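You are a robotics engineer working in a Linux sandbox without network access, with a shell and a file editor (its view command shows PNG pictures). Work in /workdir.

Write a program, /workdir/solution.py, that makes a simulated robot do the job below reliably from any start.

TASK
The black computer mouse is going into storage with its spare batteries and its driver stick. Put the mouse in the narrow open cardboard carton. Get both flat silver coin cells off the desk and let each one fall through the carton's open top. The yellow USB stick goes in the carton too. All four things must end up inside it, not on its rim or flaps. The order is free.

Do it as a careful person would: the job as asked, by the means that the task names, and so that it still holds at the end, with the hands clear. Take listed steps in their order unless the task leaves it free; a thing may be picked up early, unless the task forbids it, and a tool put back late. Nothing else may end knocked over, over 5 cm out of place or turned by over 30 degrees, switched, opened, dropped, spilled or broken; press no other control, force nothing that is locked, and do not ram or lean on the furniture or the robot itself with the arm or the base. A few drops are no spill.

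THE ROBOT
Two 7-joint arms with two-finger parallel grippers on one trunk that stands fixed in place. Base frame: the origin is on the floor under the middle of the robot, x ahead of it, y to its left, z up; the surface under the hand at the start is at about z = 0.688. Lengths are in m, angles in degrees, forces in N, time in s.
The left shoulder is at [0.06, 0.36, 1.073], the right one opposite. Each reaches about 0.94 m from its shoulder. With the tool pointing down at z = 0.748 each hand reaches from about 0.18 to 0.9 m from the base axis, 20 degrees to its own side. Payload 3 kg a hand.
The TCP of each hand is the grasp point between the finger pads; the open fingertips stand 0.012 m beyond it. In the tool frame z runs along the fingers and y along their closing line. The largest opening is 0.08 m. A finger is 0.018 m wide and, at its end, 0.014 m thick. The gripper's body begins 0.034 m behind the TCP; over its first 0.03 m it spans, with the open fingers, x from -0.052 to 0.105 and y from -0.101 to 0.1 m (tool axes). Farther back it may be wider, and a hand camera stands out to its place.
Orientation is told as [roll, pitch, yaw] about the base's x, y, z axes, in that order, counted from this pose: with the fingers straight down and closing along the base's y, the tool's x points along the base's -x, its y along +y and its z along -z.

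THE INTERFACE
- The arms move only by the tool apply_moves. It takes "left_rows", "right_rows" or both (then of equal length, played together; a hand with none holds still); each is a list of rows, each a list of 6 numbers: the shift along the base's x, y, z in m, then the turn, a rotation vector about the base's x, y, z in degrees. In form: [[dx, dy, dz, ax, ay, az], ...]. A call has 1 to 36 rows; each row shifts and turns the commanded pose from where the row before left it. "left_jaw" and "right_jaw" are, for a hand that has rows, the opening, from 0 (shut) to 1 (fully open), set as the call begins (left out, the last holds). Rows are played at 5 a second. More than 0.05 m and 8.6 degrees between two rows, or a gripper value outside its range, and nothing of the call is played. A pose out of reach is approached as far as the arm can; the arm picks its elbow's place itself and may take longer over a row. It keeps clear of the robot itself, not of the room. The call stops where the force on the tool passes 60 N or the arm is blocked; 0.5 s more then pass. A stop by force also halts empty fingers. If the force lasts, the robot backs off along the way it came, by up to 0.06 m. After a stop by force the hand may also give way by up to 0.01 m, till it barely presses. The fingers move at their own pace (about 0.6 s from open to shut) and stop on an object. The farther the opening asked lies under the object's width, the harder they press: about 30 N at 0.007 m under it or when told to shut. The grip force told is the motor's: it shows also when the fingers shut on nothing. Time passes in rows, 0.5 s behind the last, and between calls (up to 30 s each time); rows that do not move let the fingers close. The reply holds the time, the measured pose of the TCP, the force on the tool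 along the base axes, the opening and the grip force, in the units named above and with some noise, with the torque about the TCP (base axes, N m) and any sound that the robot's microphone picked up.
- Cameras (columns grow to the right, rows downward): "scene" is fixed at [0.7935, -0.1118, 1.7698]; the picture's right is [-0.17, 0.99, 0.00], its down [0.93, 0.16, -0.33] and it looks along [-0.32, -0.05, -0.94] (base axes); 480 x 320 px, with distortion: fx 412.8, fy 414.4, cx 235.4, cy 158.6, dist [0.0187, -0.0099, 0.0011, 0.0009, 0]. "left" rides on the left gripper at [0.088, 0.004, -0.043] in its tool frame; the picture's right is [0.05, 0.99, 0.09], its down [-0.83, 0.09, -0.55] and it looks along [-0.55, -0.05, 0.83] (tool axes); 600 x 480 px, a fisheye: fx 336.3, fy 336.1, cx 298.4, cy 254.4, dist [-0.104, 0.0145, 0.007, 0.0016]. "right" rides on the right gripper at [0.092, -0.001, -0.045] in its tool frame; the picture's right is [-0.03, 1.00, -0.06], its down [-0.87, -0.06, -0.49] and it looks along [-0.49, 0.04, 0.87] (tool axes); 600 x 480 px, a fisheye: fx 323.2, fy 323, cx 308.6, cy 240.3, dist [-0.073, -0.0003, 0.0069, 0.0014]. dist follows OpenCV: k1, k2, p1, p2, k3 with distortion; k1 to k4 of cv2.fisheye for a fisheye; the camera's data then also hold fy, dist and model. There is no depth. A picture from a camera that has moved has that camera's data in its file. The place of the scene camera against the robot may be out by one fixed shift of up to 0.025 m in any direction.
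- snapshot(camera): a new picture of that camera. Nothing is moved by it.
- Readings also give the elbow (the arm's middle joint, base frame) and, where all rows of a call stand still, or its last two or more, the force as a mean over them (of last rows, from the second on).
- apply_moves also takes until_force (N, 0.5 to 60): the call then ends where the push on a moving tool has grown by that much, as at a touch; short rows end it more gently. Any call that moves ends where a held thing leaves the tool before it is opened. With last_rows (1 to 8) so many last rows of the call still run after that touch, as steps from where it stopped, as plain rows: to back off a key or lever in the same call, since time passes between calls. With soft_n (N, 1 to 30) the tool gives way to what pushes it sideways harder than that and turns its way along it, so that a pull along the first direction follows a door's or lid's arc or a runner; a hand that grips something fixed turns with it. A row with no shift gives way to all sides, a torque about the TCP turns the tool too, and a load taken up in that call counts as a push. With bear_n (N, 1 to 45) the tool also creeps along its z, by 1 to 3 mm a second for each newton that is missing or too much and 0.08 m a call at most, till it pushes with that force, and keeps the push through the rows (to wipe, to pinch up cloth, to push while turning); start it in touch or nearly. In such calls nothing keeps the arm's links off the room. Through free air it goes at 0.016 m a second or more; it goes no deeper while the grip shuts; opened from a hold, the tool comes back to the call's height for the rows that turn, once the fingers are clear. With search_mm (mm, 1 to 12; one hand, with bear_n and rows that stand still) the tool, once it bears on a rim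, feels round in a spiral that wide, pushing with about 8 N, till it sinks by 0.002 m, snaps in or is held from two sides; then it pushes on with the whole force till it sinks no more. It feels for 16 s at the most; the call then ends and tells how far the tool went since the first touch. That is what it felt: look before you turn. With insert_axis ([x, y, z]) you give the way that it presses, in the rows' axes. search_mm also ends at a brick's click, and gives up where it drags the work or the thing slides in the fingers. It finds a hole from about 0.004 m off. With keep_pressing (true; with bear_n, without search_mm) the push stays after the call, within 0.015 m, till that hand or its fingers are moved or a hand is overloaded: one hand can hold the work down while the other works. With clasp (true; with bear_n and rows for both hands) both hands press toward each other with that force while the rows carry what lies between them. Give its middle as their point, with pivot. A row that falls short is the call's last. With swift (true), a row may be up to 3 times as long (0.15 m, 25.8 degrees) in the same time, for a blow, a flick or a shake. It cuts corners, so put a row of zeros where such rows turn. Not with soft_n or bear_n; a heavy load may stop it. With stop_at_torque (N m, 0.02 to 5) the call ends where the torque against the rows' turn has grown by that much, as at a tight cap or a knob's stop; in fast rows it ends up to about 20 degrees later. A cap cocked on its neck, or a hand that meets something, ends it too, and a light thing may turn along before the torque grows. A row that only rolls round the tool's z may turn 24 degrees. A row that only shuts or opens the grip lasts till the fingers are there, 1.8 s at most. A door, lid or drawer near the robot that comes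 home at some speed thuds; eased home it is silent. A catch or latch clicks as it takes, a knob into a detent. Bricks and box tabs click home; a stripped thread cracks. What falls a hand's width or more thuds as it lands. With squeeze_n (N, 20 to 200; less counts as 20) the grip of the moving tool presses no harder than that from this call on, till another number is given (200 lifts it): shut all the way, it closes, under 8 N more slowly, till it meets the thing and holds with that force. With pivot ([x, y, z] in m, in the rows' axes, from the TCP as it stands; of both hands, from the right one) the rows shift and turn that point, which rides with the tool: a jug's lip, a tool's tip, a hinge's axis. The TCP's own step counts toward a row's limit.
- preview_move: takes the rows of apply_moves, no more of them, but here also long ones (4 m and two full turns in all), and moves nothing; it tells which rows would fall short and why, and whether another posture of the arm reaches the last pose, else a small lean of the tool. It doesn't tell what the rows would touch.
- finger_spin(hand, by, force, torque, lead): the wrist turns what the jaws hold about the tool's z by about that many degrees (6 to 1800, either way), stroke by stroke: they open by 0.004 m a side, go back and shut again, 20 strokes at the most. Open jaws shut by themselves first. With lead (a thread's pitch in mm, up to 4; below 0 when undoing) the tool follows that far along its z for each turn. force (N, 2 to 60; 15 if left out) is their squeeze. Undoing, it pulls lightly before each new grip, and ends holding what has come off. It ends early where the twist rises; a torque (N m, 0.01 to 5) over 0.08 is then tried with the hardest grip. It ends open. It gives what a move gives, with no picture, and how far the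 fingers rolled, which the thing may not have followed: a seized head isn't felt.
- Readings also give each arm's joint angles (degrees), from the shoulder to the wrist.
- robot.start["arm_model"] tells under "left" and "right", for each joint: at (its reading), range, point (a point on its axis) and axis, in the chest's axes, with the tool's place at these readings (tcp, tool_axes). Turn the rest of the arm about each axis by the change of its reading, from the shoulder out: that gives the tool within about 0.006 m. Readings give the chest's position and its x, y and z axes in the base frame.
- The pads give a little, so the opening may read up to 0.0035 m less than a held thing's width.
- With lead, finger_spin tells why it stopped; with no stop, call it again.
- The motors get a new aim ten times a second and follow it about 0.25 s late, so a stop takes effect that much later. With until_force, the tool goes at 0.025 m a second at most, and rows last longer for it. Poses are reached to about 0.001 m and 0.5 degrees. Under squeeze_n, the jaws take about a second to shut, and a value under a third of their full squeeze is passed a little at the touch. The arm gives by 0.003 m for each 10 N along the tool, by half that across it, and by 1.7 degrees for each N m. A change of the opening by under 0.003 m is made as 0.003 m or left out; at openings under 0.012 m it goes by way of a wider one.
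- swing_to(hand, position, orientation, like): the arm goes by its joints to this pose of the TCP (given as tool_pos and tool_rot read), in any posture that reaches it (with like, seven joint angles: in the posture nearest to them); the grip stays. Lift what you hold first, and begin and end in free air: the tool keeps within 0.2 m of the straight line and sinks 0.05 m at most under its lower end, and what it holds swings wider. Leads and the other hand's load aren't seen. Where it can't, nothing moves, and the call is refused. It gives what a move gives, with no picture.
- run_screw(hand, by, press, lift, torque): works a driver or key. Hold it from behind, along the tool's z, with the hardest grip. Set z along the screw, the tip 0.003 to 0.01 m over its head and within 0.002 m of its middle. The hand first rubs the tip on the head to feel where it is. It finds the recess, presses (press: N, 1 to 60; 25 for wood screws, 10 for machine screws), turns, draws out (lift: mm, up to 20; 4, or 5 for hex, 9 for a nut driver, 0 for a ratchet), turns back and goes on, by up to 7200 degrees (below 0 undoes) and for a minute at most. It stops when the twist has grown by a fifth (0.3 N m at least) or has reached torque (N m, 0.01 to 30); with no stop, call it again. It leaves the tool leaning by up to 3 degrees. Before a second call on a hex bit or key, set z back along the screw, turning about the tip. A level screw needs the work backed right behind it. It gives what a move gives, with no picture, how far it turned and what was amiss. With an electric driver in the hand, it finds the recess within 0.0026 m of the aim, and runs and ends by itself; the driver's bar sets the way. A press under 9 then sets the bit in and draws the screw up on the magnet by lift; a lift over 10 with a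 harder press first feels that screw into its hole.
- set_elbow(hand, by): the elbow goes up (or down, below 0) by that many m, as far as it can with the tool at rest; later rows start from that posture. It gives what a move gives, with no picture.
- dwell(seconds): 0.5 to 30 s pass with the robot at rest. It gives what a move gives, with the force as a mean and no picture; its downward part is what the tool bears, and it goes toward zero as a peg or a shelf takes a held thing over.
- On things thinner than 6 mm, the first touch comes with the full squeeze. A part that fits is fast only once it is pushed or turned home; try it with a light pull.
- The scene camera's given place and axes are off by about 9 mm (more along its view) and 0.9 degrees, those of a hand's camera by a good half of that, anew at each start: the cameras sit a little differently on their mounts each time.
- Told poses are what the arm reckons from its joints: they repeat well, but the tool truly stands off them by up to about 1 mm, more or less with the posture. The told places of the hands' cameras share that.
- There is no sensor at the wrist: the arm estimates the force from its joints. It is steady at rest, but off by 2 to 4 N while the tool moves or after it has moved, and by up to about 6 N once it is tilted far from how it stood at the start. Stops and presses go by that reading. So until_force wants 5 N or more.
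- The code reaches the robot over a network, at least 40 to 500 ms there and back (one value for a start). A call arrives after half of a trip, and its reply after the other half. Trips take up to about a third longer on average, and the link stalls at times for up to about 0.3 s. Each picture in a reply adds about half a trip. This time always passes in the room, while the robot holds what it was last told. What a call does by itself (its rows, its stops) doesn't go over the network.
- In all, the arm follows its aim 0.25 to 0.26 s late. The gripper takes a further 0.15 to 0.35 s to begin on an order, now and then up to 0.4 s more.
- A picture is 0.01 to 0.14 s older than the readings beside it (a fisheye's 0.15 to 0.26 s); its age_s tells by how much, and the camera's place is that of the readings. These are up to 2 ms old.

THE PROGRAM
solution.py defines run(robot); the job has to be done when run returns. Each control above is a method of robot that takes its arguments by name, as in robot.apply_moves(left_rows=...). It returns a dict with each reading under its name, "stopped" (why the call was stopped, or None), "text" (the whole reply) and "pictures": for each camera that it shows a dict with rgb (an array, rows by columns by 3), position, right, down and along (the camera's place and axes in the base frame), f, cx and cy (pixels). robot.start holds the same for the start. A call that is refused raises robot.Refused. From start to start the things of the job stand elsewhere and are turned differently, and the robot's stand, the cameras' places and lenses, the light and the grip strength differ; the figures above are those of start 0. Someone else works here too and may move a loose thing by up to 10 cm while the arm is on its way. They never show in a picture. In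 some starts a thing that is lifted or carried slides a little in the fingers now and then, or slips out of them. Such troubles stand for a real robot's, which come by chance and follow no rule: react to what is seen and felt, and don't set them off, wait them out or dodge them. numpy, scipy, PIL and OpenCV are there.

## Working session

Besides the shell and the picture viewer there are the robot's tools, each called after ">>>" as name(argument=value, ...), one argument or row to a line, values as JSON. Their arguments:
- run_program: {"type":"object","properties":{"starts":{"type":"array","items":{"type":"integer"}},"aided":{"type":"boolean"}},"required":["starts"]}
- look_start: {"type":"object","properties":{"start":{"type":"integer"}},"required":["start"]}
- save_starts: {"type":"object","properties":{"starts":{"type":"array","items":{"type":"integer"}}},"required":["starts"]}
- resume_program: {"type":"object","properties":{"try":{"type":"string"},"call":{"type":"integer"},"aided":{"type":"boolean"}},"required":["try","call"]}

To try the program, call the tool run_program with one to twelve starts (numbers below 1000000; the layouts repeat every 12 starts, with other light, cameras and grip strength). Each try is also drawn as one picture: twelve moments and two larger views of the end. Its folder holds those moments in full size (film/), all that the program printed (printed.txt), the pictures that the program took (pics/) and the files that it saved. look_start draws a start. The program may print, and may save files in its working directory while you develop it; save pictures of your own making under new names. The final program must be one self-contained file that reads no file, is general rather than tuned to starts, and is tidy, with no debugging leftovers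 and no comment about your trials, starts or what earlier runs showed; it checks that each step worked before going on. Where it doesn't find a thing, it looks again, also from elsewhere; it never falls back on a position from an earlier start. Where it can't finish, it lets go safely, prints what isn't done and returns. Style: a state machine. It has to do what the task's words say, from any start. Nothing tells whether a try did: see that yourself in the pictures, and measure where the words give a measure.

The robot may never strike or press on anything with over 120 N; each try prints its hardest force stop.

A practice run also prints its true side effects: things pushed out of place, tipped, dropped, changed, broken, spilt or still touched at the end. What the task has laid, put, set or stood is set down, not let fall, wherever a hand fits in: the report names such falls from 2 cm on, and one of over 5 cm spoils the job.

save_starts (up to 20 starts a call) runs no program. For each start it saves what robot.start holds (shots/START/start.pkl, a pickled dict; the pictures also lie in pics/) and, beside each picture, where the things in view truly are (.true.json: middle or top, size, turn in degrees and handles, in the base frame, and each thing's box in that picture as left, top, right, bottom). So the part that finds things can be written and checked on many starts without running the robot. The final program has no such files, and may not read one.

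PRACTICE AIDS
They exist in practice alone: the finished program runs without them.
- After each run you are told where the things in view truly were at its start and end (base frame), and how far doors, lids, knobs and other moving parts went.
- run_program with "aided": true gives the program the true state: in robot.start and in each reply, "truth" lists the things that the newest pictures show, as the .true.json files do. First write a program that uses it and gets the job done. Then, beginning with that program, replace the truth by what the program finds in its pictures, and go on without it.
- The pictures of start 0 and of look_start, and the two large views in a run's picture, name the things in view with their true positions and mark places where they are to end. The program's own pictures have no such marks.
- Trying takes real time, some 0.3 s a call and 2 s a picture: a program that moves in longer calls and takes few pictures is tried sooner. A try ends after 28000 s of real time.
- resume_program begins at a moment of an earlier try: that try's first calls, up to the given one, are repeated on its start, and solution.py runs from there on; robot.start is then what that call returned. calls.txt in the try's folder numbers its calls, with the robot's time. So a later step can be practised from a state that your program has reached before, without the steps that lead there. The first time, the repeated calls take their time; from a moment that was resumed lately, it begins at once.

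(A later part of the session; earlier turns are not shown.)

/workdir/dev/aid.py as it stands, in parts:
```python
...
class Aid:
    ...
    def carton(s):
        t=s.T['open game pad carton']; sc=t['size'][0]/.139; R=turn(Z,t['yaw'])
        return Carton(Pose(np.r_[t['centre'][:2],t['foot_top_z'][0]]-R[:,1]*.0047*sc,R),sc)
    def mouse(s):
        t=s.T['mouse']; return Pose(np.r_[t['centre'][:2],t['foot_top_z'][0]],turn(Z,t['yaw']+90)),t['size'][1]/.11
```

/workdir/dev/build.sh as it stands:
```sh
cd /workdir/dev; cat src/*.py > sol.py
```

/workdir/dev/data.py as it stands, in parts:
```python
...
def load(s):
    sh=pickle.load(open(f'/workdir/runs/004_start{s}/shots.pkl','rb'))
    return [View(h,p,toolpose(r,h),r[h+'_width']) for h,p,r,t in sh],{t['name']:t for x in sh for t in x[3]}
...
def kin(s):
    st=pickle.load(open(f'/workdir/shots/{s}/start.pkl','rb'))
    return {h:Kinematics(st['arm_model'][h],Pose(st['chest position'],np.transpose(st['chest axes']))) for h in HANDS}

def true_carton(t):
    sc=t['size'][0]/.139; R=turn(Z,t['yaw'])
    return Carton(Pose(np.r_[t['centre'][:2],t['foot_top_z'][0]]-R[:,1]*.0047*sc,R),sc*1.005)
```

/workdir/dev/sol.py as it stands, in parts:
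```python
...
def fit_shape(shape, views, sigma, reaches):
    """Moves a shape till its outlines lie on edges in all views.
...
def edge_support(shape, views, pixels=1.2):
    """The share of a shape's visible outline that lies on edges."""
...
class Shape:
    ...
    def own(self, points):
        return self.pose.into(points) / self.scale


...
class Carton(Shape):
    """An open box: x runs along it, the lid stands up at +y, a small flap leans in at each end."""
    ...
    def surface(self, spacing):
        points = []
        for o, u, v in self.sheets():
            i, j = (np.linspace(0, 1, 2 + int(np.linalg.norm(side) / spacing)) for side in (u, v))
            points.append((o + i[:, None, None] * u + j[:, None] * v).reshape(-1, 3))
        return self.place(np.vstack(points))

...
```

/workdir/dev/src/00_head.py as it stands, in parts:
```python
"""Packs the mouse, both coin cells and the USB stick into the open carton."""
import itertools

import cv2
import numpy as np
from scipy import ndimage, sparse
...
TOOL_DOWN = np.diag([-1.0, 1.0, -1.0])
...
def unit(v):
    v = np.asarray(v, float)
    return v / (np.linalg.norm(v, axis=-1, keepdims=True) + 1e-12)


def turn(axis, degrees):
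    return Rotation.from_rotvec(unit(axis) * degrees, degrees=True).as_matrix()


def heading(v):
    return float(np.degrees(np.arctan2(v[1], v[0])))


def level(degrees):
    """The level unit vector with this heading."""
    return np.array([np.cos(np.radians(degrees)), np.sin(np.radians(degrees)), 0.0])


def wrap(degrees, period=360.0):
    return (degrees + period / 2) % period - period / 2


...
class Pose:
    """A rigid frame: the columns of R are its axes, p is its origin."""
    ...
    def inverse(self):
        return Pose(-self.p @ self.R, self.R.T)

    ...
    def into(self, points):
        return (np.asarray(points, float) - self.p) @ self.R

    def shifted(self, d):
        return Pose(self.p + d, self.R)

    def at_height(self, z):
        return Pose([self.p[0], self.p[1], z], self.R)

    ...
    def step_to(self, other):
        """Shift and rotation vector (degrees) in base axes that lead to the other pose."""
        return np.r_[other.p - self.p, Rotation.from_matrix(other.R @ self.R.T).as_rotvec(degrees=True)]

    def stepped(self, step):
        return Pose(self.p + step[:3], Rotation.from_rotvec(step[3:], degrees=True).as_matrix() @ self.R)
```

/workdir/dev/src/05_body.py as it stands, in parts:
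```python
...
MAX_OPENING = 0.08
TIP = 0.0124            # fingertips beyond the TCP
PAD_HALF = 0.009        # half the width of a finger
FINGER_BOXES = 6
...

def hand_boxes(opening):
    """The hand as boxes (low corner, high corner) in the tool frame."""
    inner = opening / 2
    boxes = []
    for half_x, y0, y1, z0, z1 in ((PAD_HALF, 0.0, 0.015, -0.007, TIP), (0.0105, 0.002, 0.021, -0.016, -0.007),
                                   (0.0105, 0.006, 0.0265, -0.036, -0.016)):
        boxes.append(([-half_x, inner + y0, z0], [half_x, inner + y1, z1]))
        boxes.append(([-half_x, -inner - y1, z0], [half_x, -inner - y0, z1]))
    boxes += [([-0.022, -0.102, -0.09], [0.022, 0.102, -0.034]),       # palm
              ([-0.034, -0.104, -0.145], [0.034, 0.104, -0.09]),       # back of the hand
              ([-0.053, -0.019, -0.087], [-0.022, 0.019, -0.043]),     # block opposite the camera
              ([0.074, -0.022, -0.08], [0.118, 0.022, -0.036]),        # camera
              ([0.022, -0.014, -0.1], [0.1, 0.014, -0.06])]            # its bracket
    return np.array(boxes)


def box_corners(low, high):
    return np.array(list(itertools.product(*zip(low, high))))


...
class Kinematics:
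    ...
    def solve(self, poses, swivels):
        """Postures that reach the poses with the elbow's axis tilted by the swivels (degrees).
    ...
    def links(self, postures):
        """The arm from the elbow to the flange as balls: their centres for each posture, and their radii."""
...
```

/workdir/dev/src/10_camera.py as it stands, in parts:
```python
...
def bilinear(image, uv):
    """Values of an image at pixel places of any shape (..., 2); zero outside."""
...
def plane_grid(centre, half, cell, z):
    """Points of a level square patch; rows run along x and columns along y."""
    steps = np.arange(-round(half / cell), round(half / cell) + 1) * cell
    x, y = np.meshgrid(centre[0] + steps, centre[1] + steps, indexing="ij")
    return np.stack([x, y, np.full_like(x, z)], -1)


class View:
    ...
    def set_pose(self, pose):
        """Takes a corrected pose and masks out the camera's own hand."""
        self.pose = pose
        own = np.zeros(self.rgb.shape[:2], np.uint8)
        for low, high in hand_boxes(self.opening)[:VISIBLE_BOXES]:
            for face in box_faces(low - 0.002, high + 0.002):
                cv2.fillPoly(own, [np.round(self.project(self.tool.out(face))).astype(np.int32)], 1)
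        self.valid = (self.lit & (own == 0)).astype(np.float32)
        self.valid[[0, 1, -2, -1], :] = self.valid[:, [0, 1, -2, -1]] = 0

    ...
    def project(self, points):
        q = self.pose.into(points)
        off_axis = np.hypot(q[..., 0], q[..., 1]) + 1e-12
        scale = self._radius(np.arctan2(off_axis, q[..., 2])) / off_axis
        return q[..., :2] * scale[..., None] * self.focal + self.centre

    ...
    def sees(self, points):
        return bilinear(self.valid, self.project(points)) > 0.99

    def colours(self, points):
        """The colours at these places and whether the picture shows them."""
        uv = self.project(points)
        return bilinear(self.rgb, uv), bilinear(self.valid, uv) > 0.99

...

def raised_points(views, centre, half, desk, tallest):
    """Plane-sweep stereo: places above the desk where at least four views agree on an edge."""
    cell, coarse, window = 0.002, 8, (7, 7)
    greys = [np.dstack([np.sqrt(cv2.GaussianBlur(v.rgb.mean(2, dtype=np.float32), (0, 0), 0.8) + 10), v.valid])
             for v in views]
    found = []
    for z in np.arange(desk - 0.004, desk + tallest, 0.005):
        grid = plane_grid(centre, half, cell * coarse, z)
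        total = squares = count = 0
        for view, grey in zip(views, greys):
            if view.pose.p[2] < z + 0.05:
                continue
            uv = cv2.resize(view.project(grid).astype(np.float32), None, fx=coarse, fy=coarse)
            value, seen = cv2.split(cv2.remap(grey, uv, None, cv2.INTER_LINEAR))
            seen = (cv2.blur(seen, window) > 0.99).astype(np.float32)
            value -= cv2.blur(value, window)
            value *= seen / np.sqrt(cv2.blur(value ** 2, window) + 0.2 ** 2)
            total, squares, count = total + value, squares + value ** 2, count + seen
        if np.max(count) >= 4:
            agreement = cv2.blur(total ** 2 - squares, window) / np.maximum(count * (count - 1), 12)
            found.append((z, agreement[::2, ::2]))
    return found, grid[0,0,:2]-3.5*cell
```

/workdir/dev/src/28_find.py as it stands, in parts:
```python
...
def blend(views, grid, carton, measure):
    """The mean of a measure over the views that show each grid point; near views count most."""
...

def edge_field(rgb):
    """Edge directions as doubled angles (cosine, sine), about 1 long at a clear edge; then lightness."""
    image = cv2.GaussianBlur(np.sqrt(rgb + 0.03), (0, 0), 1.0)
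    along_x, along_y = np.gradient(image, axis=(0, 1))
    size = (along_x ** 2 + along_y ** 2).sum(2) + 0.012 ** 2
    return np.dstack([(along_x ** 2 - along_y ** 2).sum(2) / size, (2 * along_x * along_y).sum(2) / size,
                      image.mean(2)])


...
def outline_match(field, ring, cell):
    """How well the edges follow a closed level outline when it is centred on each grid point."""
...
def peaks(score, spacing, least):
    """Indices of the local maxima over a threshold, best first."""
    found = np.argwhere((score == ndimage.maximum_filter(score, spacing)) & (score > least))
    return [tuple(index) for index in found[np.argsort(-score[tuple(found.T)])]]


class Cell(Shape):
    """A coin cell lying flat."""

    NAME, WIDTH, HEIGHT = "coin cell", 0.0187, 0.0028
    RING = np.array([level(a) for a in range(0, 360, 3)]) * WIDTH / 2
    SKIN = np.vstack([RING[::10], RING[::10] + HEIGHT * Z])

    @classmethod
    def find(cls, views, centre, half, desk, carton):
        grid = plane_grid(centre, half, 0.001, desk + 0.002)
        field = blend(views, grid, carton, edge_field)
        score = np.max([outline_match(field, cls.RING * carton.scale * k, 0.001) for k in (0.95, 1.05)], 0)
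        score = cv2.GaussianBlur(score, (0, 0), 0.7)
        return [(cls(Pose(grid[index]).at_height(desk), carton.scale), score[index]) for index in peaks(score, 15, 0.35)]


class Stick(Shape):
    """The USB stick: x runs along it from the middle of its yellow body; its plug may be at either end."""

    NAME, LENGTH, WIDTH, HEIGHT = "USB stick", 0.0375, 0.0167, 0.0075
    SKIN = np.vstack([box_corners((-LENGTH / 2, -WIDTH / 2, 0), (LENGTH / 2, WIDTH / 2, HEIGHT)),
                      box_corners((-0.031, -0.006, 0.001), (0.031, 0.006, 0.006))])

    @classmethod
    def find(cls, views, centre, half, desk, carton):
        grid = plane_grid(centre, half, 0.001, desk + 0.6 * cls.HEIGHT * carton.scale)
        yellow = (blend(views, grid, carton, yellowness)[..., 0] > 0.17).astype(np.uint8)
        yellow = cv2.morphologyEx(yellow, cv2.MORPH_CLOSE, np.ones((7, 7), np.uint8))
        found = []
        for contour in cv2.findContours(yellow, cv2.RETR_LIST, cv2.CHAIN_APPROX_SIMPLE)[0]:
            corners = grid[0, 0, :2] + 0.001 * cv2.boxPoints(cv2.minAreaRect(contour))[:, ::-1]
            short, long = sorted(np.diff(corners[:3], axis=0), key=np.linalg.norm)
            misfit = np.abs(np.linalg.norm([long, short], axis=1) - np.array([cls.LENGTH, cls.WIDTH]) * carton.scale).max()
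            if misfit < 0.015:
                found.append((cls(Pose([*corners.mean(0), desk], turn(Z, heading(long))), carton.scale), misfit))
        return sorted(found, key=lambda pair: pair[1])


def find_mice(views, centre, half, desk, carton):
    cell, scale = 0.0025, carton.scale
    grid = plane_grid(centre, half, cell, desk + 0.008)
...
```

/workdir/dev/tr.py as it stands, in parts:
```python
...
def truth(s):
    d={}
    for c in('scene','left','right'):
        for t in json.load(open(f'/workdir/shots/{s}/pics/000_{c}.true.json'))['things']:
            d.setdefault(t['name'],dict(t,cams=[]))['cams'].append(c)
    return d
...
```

```bash
cd /workdir/dev && python3 - <<'E'
s=open('src/10_camera.py').read()
s=s[:s.index('def raised_points')]
open('src/10_camera.py','w').write(s)

s=open('src/28_find.py').read()
head=s[:s.index('class Cell(Shape)')]
body='''class Cell(Shape):
    """A coin cell lying flat."""

    NAME, WIDTH, HEIGHT = "coin cell", 0.0187, 0.0028
    LIKELY, CERTAIN = 0.5, 0.66
    RING = np.array([level(a) for a in range(0, 360, 3)]) * WIDTH / 2
    SKIN = np.vstack([RING[::10], RING[::10] + HEIGHT * Z])

    @classmethod
    def find(cls, views, centre, half, desk, carton):
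        """Round edges of the right size at the desk's level, each with a score."""
        grid = plane_grid(centre, half, 0.001, desk + 0.002)
        field = blend(views, grid, carton, edge_field)
        score = np.max([outline_match(field, cls.RING * carton.scale * k, 0.001) for k in (0.95, 1.03)], 0)
        score = cv2.GaussianBlur(score, (0, 0), 0.7)
        return [(cls(Pose(grid[index]).at_height(desk), carton.scale), float(score[index]))
                for index in peaks(score, 15, cls.LIKELY)]


class Stick(Shape):
    """The USB stick: x runs along it from the middle of its yellow body; its plug may be at either end."""

    NAME, LENGTH, WIDTH, HEIGHT = "USB stick", 0.0375, 0.0167, 0.0075
    LIKELY, CERTAIN = 0.3, 0.55
    SKIN = np.vstack([box_corners((-LENGTH / 2, -WIDTH / 2, 0), (LENGTH / 2, WIDTH / 2, HEIGHT)),
                      box_corners((-0.031, -0.006, 0.001), (0.031, 0.006, 0.006))])

    @classmethod
    def find(cls, views, centre, half, desk, carton):
        """Yellow rectangles of the right size at the desk's level, each with a score."""
        grid = plane_grid(centre, half, 0.001, desk + 0.6 * cls.HEIGHT * carton.scale)
        value = blend(views, grid, carton, yellowness)[..., 0]
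        strongest = cv2.dilate(value, np.ones((13, 13), np.uint8))
        yellow = ((value > 0.55 * strongest) & (strongest > 0.25)).astype(np.uint8)
        yellow = cv2.morphologyEx(yellow, cv2.MORPH_CLOSE, np.ones((7, 7), np.uint8))
        size, found = np.array([cls.LENGTH, cls.WIDTH]) * carton.scale + 0.002, []
        for contour in cv2.findContours(yellow, cv2.RETR_EXTERNAL, cv2.CHAIN_APPROX_SIMPLE)[0]:
            corners = grid[0, 0, :2] + 0.001 * cv2.boxPoints(cv2.minAreaRect(contour))[:, ::-1]
            short, long = sorted(np.diff(corners[:3], axis=0), key=np.linalg.norm)
            sides = np.linalg.norm([long, short], axis=1)
            filled = 1e-6 * cv2.contourArea(cv2.convexHull(contour)) / (sides.prod() + 1e-6)
            score = float(filled - np.linalg.norm(sides - size) / 0.025)
            if score > cls.LIKELY:
                found.append((cls(Pose([*corners.mean(0), desk], turn(Z, heading(long))), carton.scale), score))
        return found


class Mouse(Shape):
    """A dome on a flat sole: x runs to its nose, z up from the sole."""

    NAME, HEIGHT = "mouse", 0.037
    LIKELY, CERTAIN = 0.5, 0.65
    # x, half width and height of its cross sections
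    SECTIONS = np.array([(-55, 1.5, 5), (-47, 20, 21), (-42, 26, 28), (-37, 30, 32), (-29, 33.7, 35.5),
                         (-20, 35, 37), (-8, 34.3, 36), (4, 32.3, 33.5), (22, 29, 28), (38, 25.6, 22),
                         (46, 21, 18), (55, 1.5, 4)]) / 1000
    SKIN = np.array([(x, width * np.cos(a), height * np.sin(a))
                     for x, width, height in SECTIONS for a in np.linspace(0, np.pi, 17)]
                    + [(x, y, z) for x, z in ((0.018, 0.029), (0.05, 0.019), (0.05, 0.016)) for y in (-0.0255, 0.0255)])

    def outline(self, view):
        return self.silhouette(self.own(view.pose.p), 40)

    @classmethod
    def silhouette(cls, eye, count):
        """Short pieces along the contour that the eye sees, all in the mouse's own frame."""
        rays = cls.SKIN - eye
        ahead = unit(rays.mean(0))
        flat = rays @ np.linalg.svd(ahead[None])[2][1:].T / np.maximum(rays @ ahead, 0.005)[:, None]
        ring = cls.SKIN[ConvexHull(flat).vertices]
        ring = np.vstack([ring, ring[:1]])
        length = np.r_[0, np.cumsum(np.linalg.norm(np.diff(ring, axis=0), axis=1))]
        middles = np.linspace(0, length[-1], count, endpoint=False)
        before, here, after = (np.stack([np.interp((middles + d) % length[-1], length, c) for c in ring.T], 1)
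                               for d in (-0.004, 0, 0.004))
        return np.stack([here - (after - before) / 2, here + (after - before) / 2], 1)

    def width_at(self, x):
        return 2 * self.scale * float(np.interp(x, *self.SECTIONS[:, :2].T))

    def blemish(self, views):
        """How far the pictures' colours within its outline are from plain black."""
        marks = []
        for view in views:
            ring = self.outline(view).mean(1)
            rgb, seen = view.colours(self.place(np.linspace(ring.mean(0), ring, 21)[4:18]))
            shade = np.sqrt(rgb / view.white + 0.03)
            if seen.all(0).any():
                marks.append(np.mean((4 * np.abs(np.diff(shade, 2, axis=0)) + np.maximum(shade[1:-1] - 0.6, 0))[:, seen.all(0)]))
        return float(np.mean(marks)) if marks else 1.0

    @classmethod
    def find(cls, views, centre, half, desk, carton):
        """Plain black domes of the right outline, each with a score."""
        cell, headings, scores = 0.0025, range(0, 360, 10), []
        grid = plane_grid(centre, half, cell, desk + 0.006)
        field = cv2.GaussianBlur(blend(views, grid, carton, lambda rgb: edge_field(rgb, 0.025)), (0, 0), 0.8)
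        busy = 0.5 * np.hypot(field[..., 0], field[..., 1]) + np.maximum(field[..., 2] - 0.5, 0)
        for yaw in headings:
            ring = cls.silhouette(10 * Z, 160).mean(1) @ turn(Z, yaw).T * carton.scale
            inside = cv2.fillConvexPoly(np.zeros((61, 61), np.float32),
                                        np.round(30 + 0.8 * ring[:, 1::-1] / cell).astype(np.int32), 1)
            scores.append(outline_match(field, ring, cell) - cv2.filter2D(busy, -1, inside / inside.sum()))
        found = []
        for index in peaks(np.max(scores, 0), 15, 0.03)[:8]:
            place, yaw = grid[index], headings[int(np.argmax([score[index] for score in scores]))]
            near = sorted((v for v in views if v.sees(place)), key=lambda v: np.linalg.norm(v.pose.p - place))[:4]
            fits = [fit_shape(cls(Pose(place, turn(Z, yaw + flip)).at_height(desk), carton.scale), near,
                              [0.008, 0.008, 0.0005, 0.002, 0.002, 0.15, 0.005], (8, 5, 3, 2)) for flip in (0, 180)]
            best = max(fits, key=lambda fit: edge_support(fit, near))
            found.append((best, edge_support(best, near) - best.blemish(near)))
        return [pair for pair in found if pair[1] > cls.LIKELY]


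'''
head=head.replace('def edge_field(rgb):','def edge_field(rgb, faint=0.012):').replace('0.012 ** 2','faint ** 2')
open('src/28_find.py','w').write(head+body)
import os; os.remove('src/25_mouse.py')
E
cat > src/30_room.py <<'E'
# ---------------------------------------------------------------- obstacles

def raised_points(views, centre, half, desk):
    """Plane-sweep stereo: the tops of low things, where at least three views agree on an edge."""
    cell, coarse, window = 0.002, 8, (7, 7)
    greys = [np.dstack([np.sqrt(cv2.GaussianBlur(v.rgb.mean(2, dtype=np.float32), (0, 0), 0.8) + 10), v.valid])
             for v in views]
    heights, layers = np.arange(-0.012, 0.075, 0.004), []
    for height in heights:
        grid = plane_grid(centre, half, cell * coarse, desk + height)
        total = squares = count = 0
        for view, grey in zip(views, greys):
            uv = cv2.resize(view.project(grid).astype(np.float32), None, fx=coarse, fy=coarse)
            value, seen = cv2.split(cv2.remap(grey, uv, None, cv2.INTER_LINEAR))
            seen = (cv2.blur(seen, window) > 0.99).astype(np.float32)
            value -= cv2.blur(value, window)
            value *= seen / np.sqrt(cv2.blur(value ** 2, window) + 0.2 ** 2)
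            total, squares, count = total + value, squares + value ** 2, count + seen
        layers.append((cv2.blur(total ** 2 - squares, window) / np.maximum(count * (count - 1), 7))[::3, ::3])
    best = np.argmax(layers, 0)
    sure = (np.max(layers, 0) > 0.6) & (heights[best] > 0.014) & (best < len(heights) - 1)
    rows, cols = np.nonzero(ndimage.binary_opening(sure, np.ones((2, 2))))
    corner = grid[0, 0, :2] - (coarse - 1) / 2 * cell
    return np.c_[corner + 3 * cell * np.c_[rows, cols], desk + heights[best[rows, cols]]]


def dark_hull(views, centre, desk):
    """Space carving: the skin of the tall black things round a place, which no view can see through."""
    cell = 0.006
    space = np.array([plane_grid(centre, 0.22, cell, z) for z in desk + np.arange(0.075, 0.31, cell)])
    dark, sightings = np.ones(space.shape[:3], bool), 0
    for view in views:
        uv = view.project(space)
        seen = bilinear(view.valid, uv) > 0.99
        shade = cv2.medianBlur((view.rgb / view.white).max(2), 3)
        dark &= ~seen | (bilinear(shade, uv) < 0.3)
        sightings = sightings + seen
    solid = ndimage.binary_opening(dark & (sightings >= 4), np.ones((3, 3, 3)))
    return space[solid & ~ndimage.binary_erosion(solid)]


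def between(poses, spacing):
    """The poses along the straight pieces of a path, from its end back to its start."""
    yield poses[-1]
    for a, b in zip(poses[::-1], poses[-2::-1]):
        step = a.step_to(b)
        count = 1 + int((np.linalg.norm(step[:3]) + 0.002 * np.linalg.norm(step[3:])) / spacing)
        yield from (a.stepped(step * (k + 1) / count) for k in range(count))


def box_distances(pose, boxes, points, reach=0.02):
    """Each point's distance from the nearest of the boxes that ride on a pose, up to the reach."""
    local = pose.into(points)
    near = ((local > boxes[:, 0].min(0) - reach) & (local < boxes[:, 1].max(0) + reach)).all(1)
    outside = np.maximum(np.maximum(boxes[:, 0] - local[near, None], local[near, None] - boxes[:, 1]), 0)
    distances = np.full(len(points), reach)
    distances[near] = np.minimum(np.sqrt((outside ** 2).sum(2).min(1)), reach)
    return distances


class Room:
    """What the robot keeps clear of: the desk, exactly known shapes and roughly seen points.

    Its costs grow as the clearance shrinks, and are infinite at a collision."""

    def __init__(self, desk, exact, rough):
        self.desk, self.exact, self.rough = desk, exact, rough
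        self.tree = cKDTree(np.vstack([exact, rough]))

    def hand_cost(self, poses, boxes):
        corners = np.vstack([box_corners(*box) for box in boxes[FINGER_BOXES:]])
        exact, rough, lowest = 0.02, np.full(len(self.rough), 0.02), 0.02
        for pose in poses:
            lowest = min(lowest, pose.out(corners)[:, 2].min() - self.desk)
            exact = min(exact, box_distances(pose, boxes, self.exact).min())
            if min(lowest, exact) < 0.002:
                return np.inf
            rough = np.minimum(rough, box_distances(pose, boxes, self.rough))
        if (rough == 0).sum() > 60:
            return np.inf
        return (80 * (1 - exact / 0.02) ** 3 + 40 * (1 - lowest / 0.02) ** 3
                + 10 * np.sqrt(((1 - rough / 0.02) ** 3).sum()))

    def arm_costs(self, arm, postures):
        centres, radii = arm.links(postures)
        clear = np.minimum(self.tree.query(centres, distance_upper_bound=0.12)[0], centres[..., 2] - self.desk - 0.02)
        clear = (clear - radii).min(1)
        return np.where(clear < -0.01, np.inf, 100 * np.maximum(1 - clear / 0.045, 0) ** 2)


# ---------------------------------------------------------------- planning

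Route = namedtuple("Route", "cost poses posture")
SWIVELS = (0, -25, 25, -45, 45, -60, 60)


def best_route(arm, options, room, boxes):
    """Picks the cheapest of the options (cost, poses) that the arm can follow without a collision."""
    options = sorted(options, key=lambda option: option[0])
    best = Route(np.inf, None, None)
    for first in range(0, len(options), 40):
        batch = [option for option in options[first:first + 40] if option[0] < best.cost]
        if not batch:
            break
        ends = [poses[k] for _, poses in batch for _ in SWIVELS for k in (0, -1)]
        postures, slack = arm.solve(ends, np.tile(np.repeat(SWIVELS, 2), len(batch)))
        for (cost, poses), q, spare in zip(batch, postures.reshape(len(batch), -1, 2, 7),
                                           slack.reshape(len(batch), -1, 2).min(2)):
            usable = (spare > 3) & (np.abs(q[:, 0, 3:] - q[:, 1, 3:]).max(1) < 80)
            if not usable.any() or cost >= best.cost:
                continue
            way = np.linspace(q[:, 0], q[:, 1], 7)
            costs = (np.where(usable, cost, np.inf) + 0.3 * np.abs(SWIVELS) + 2 * np.maximum(15 - spare, 0)
                     + room.arm_costs(arm, way.reshape(-1, 7)).reshape(7, -1).max(0))
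            if costs.min() < best.cost:
                total = costs.min() + room.hand_cost(between(poses, 0.015), boxes)
                if total < best.cost:
                    best = Route(total, poses, q[costs.argmin(), 0])
    return best


def downward(yaw, pitch=0.0, roll=0.0):
    """Tool axes with the fingers down. The camera stands opposite the yaw; a pitch above zero raises it."""
    return turn(Z, yaw) @ turn(X, roll) @ turn(Y, pitch) @ TOOL_DOWN


def pinch_options(thing, cruise):
    """Ways down to a flat thing; leaning fingers meet it with their lowest corner."""
    if isinstance(thing, Cell):
        yaws = np.arange(-180, 180, 7.5)
    else:
        yaws = heading(thing.pose.R[:, 0]) + np.array([0, 180])
    for yaw, pitch in itertools.product(yaws, (0, 8, -8, 15, -15, 22, -21, -25, -28, -31, 30, -34, 38)):
        R = downward(yaw, pitch)
        corner = np.array([-np.clip(pitch / 20, -1, 1) * (PAD_HALF - 0.002), 0, TIP])
        goal = Pose(thing.pose.p - R @ corner, R).at_height(thing.pose.p[2] + tip_drop(R))
        near = goal @ Pose(-0.03 * Z)
        middle = goal @ Pose(-0.09 * Z)
        yield abs(pitch) + 0.03 * abs(wrap(yaw)), [middle.at_height(cruise), middle, near, goal]


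def tip_drop(R):
    """How far the fingertips' lowest corner lies under the TCP."""
    return TIP * abs(R[2, 2]) + PAD_HALF * abs(R[2, 0])


def waist_options(mouse, cruise):
    """Ways down to a grip across the mouse's waist, where it is narrow enough for the jaws."""
    waist = next((x for x in np.arange(0.006, 0.03, 0.002) if mouse.width_at(x) < MAX_OPENING - 0.007), 0.03)
    inward = unit([-0.2, -np.sign(mouse.pose.p[1]), 0])
    for yaw, pitch, roll, aside in itertools.product((0, 180), (0, 8, -8, 16), (0, 3, -3), (0, 0.06)):
        goal = mouse.pose @ Pose([waist * mouse.scale, 0, 0.016], downward(yaw, pitch, roll))
        near = goal.shifted(0.04 * Z)
        middle = goal.shifted(0.1 * Z + aside * inward)
        yield abs(pitch) + 5 * abs(roll) + 50 * aside + yaw, [middle.at_height(cruise), middle, near, goal]


def lowest_clear_height(pose, boxes, points, margin):
    """The lowest TCP height to which the hand can sink straight down without nearing the points."""
    local, up = pose.into(points)[:, None], np.where(np.abs(pose.R[2]) < 1e-6, 1e-6, pose.R[2])
    a, b = (local - boxes[:, 0] + margin) / up, (local - boxes[:, 1] - margin) / up
    first, last = np.minimum(a, b).max(2), np.maximum(a, b).min(2)
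    return pose.p[2] + last[first < last].max(initial=-np.inf)


def release_options(carton, load, boxes, cruise):
    """Ways to lower a load (points in the tool frame) as deep into the carton as the hand fits."""
    rim = carton.surface(0.007)
    rim = rim[carton.own(rim)[:, 2] > Carton.RIM - 0.001]
    half_mouth = np.array([Carton.FLAP[0], Carton.TUCK[1]]) * carton.scale - 0.001
    for yaw, forward, along in itertools.product(range(0, 360, 15), range(-10, 51, 10), range(-48, 49, 8)):
        R = turn(Y, along) @ turn(X, forward) @ downward(yaw)
        spread = load @ R.T
        low, high = spread.min(0), spread.max(0)
        play = half_mouth - (high - low)[:2] / 2
        if play.min() < 0.002:
            continue
        off_lid = np.clip(play[1] - 0.016, 0, 0.008)
        goal = carton.pose @ Pose(-(low + high) / 2 - off_lid * Y, R)
        goal = goal.at_height(max(lowest_clear_height(goal, boxes, rim, 0.006), carton.pose.p[2] + 0.015 - low[2]))
        fall = goal.p[2] + (low[2] + high[2]) / 2 - carton.pose.p[2]
        cost = 1000 * fall + 200 * max(1 - play.min() / 0.016, 0) ** 2 + 0.2 * np.hypot(forward, along)
        yield cost, [goal.at_height(max(cruise - low[2], goal.p[2] + 0.03)), goal]


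E
python3 - <<'E'
s=open('/workdir/dev/src/00_head.py').read()
s=s.replace('import itertools\n','import itertools\nfrom collections import Counter, namedtuple\nfrom enum import Enum, auto\n')
open('/workdir/dev/src/00_head.py','w').write(s)
s=open('/workdir/dev/src/05_body.py').read()
s=s.replace('''def hand_boxes(opening):
    """The hand as boxes (low corner, high corner) in the tool frame."""
    inner = opening / 2
''','''def hand_boxes(opening, lens):
    """The hand as boxes (low corner, high corner) in the tool frame, with its camera's lens at that place."""
    inner = opening / 2
''').replace('''              ([0.074, -0.022, -0.08], [0.118, 0.022, -0.036]),        # camera
              ([0.022, -0.014, -0.1], [0.1, 0.014, -0.06])]            # its bracket
''','''              ([0.022, -0.014, -0.1], [0.1, 0.014, -0.06]),            # the camera's bracket and its housing
              (lens + [-0.016, -0.02, -0.035], lens + [0.003, 0.02, 0.0]),
              (lens + [0.003, -0.02, -0.035], lens + [0.025, 0.02, -0.013])]
''')
open('/workdir/dev/src/05_body.py','w').write(s)
s=open('/workdir/dev/src/10_camera.py').read()
s=s.replace('hand_boxes(self.opening)','hand_boxes(self.opening, self.tool.into(pose.p))')
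open('/workdir/dev/src/10_camera.py','w').write(s)
E
sh build.sh; cat > t.py <<'E'
from data import *
TT=pickle.load(open('cache/truth.pkl','rb')); lens=np.array([.09,0,-.045])
def rp(p): return np.round(Rotation.from_matrix(p.R@TOOL_DOWN).as_euler('xyz',degrees=True)).astype(int).tolist()
for s in range(12):
    T=TT[s]; K=kin(s)['left']; C=true_carton(T['open game pad carton']); z=T['usb stick']['foot_top_z'][0]; k=C.scale; t0=time.time()
    th=[Cell(Pose(T[n]['centre']).at_height(z),k) for n in ('coin cell','old coin cell')]+[Stick(Pose(T['usb stick']['centre'],turn(Z,T['usb stick']['yaw']+90)).at_height(z),k)]
    out=[]
    def rel(load,w):
        b=hand_boxes(w+.008,lens); r=best_route(K,list(release_options(C,load,b,C.top+.02)),Room(z,C.surface(.004),np.zeros((0,3))),b)
        if r.poses is None: return 'NONE'
        L=C.pose.into(r.poses[-1].out(load)); play=np.array([.048,.033])*k-np.abs(L[:,:2]).max(0)
        return 'rel %d%s low %d play %s'%(r.cost,rp(C.pose.inverse()@r.poses[-1]),L[:,2].min()*1e3,np.round(play*1e3))
    for t in th:
        room=Room(z,np.vstack([C.surface(.004)]+[o.place(o.SKIN) for o in th if o is not t]),np.zeros((0,3)))
        r=best_route(K,list(pinch_options(t,C.top+.06)),room,hand_boxes(t.WIDTH*k+.014,lens))
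        out.append('NONE' if r.poses is None else '%d%s '%(r.cost,rp(r.poses[-1])[1:])+(rel(r.poses[-1].into(t.place(t.SKIN)),t.WIDTH*k) if t is not th[0] else ''))
    take=Pose([.024*k+TIP,0,.009*k],downward(0,90))
    print(s,' | '.join(out),'| M',rel(take.into(Mouse.SKIN*k),.056*k),round(time.time()-t0))
print(take.R)
E
python3 t.py
```

```text
0 64[-28, 0]  | 0[0, 0] rel 135[0, -20, 90] low 99 play [39. 17.] | 1[0, 37] rel 157[-34, 45, -153] low 108 play [23. 17.] | M rel 166[0, 0, -90] low 64 play [13. 15.] 8
1 0[0, 7]  | 101[-31, -15] rel 143[-8, -30, 120] low 113 play [41. 17.] | 16[-8, 29] rel 160[-17, 48, -113] low 97 play [36. 15.] | M rel 159[0, 0, -90] low 67 play [14. 15.] 7
2 0[0, 0]  | 10[-8, 30] rel 164[5, -25, 116] low 138 play [45. 19.] | 63[15, -67] rel 195[15, -46, 117] low 132 play [42. 16.] | M rel 174[0, 0, 90] low 91 play [15. 17.] 6
3 0[0, 0]  | 1[0, 0] rel 155[-5, -19, 106] low 119 play [45. 19.] | 0[0, 33] rel 180[-49, 11, 157] low 139 play [21. 17.] | M rel 160[0, 0, -90] low 72 play [15. 17.] 5
4 0[0, 0]  | 0[0, 0] rel 176[5, 12, -104] low 149 play [45. 20.] | 2[0, -81] rel 209[10, 0, 0] low 174 play [20. 20.] | M rel 161[0, 0, -90] low 74 play [15. 17.] 5
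5 0[0, 0]  | 110[-31, -7] rel 143[-8, -30, 120] low 113 play [41. 17.] | 3[0, -104] rel 161[-32, 26, -155] low 116 play [20. 16.] | M rel 159[0, 0, -90] low 67 play [14. 15.] 7
6 14[0, 0]  | 11[0, 0] rel 160[-5, -19, 106] low 123 play [46. 20.] | 0[0, 9] rel 173[36, 19, -24] low 134 play [21. 17.] | M rel 161[0, 0, -90] low 74 play [15. 17.] 5
7 1[0, -60]  | 0[0, 0] rel 191[31, 8, -103] low 158 play [45. 19.] | 2[0, -88] rel 203[49, -28, -30] low 145 play [25. 16.] | M rel 324[33, 0, -108] low 124 play [5. 8.] 6
8 4[0, -45]  | 12[-8, 142] rel 151[-5, -19, 106] low 116 play [43. 19.] | 11[0, 69] rel 167[36, 19, -24] low 129 play [20. 17.] | M rel 160[0, 0, -90] low 71 play [15. 16.] 6
9 0[0, 0]  | 0[0, 0] rel 135[0, -20, 90] low 99 play [39. 17.] | 1[0, 34] rel 157[-34, 45, -153] low 108 play [23. 17.] | M rel 159[0, 0, -90] low 64 play [13. 15.] 5
10 19[-15, -22]  | 0[0, 0] rel 137[5, -19, 74] low 109 play [41. 17.] | 1[0, 56] rel 161[-32, -26, 155] low 114 play [20. 16.] | M rel 159[0, 0, -90] low 66 play [14. 15.] 6
11 3[0, -15]  | 0[0, 0] rel 199[39, 10, -102] low 161 play [45. 19.] | 1[0, 39] rel 232[-12, 38, 161] low 185 play [25. 17.] | M rel 323[33, 0, -108] low 123 play [5. 8.] 8
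[[-0.  0. -1.]
 [ 0.  1.  0.]
 [ 1.  0. -0.]]
```

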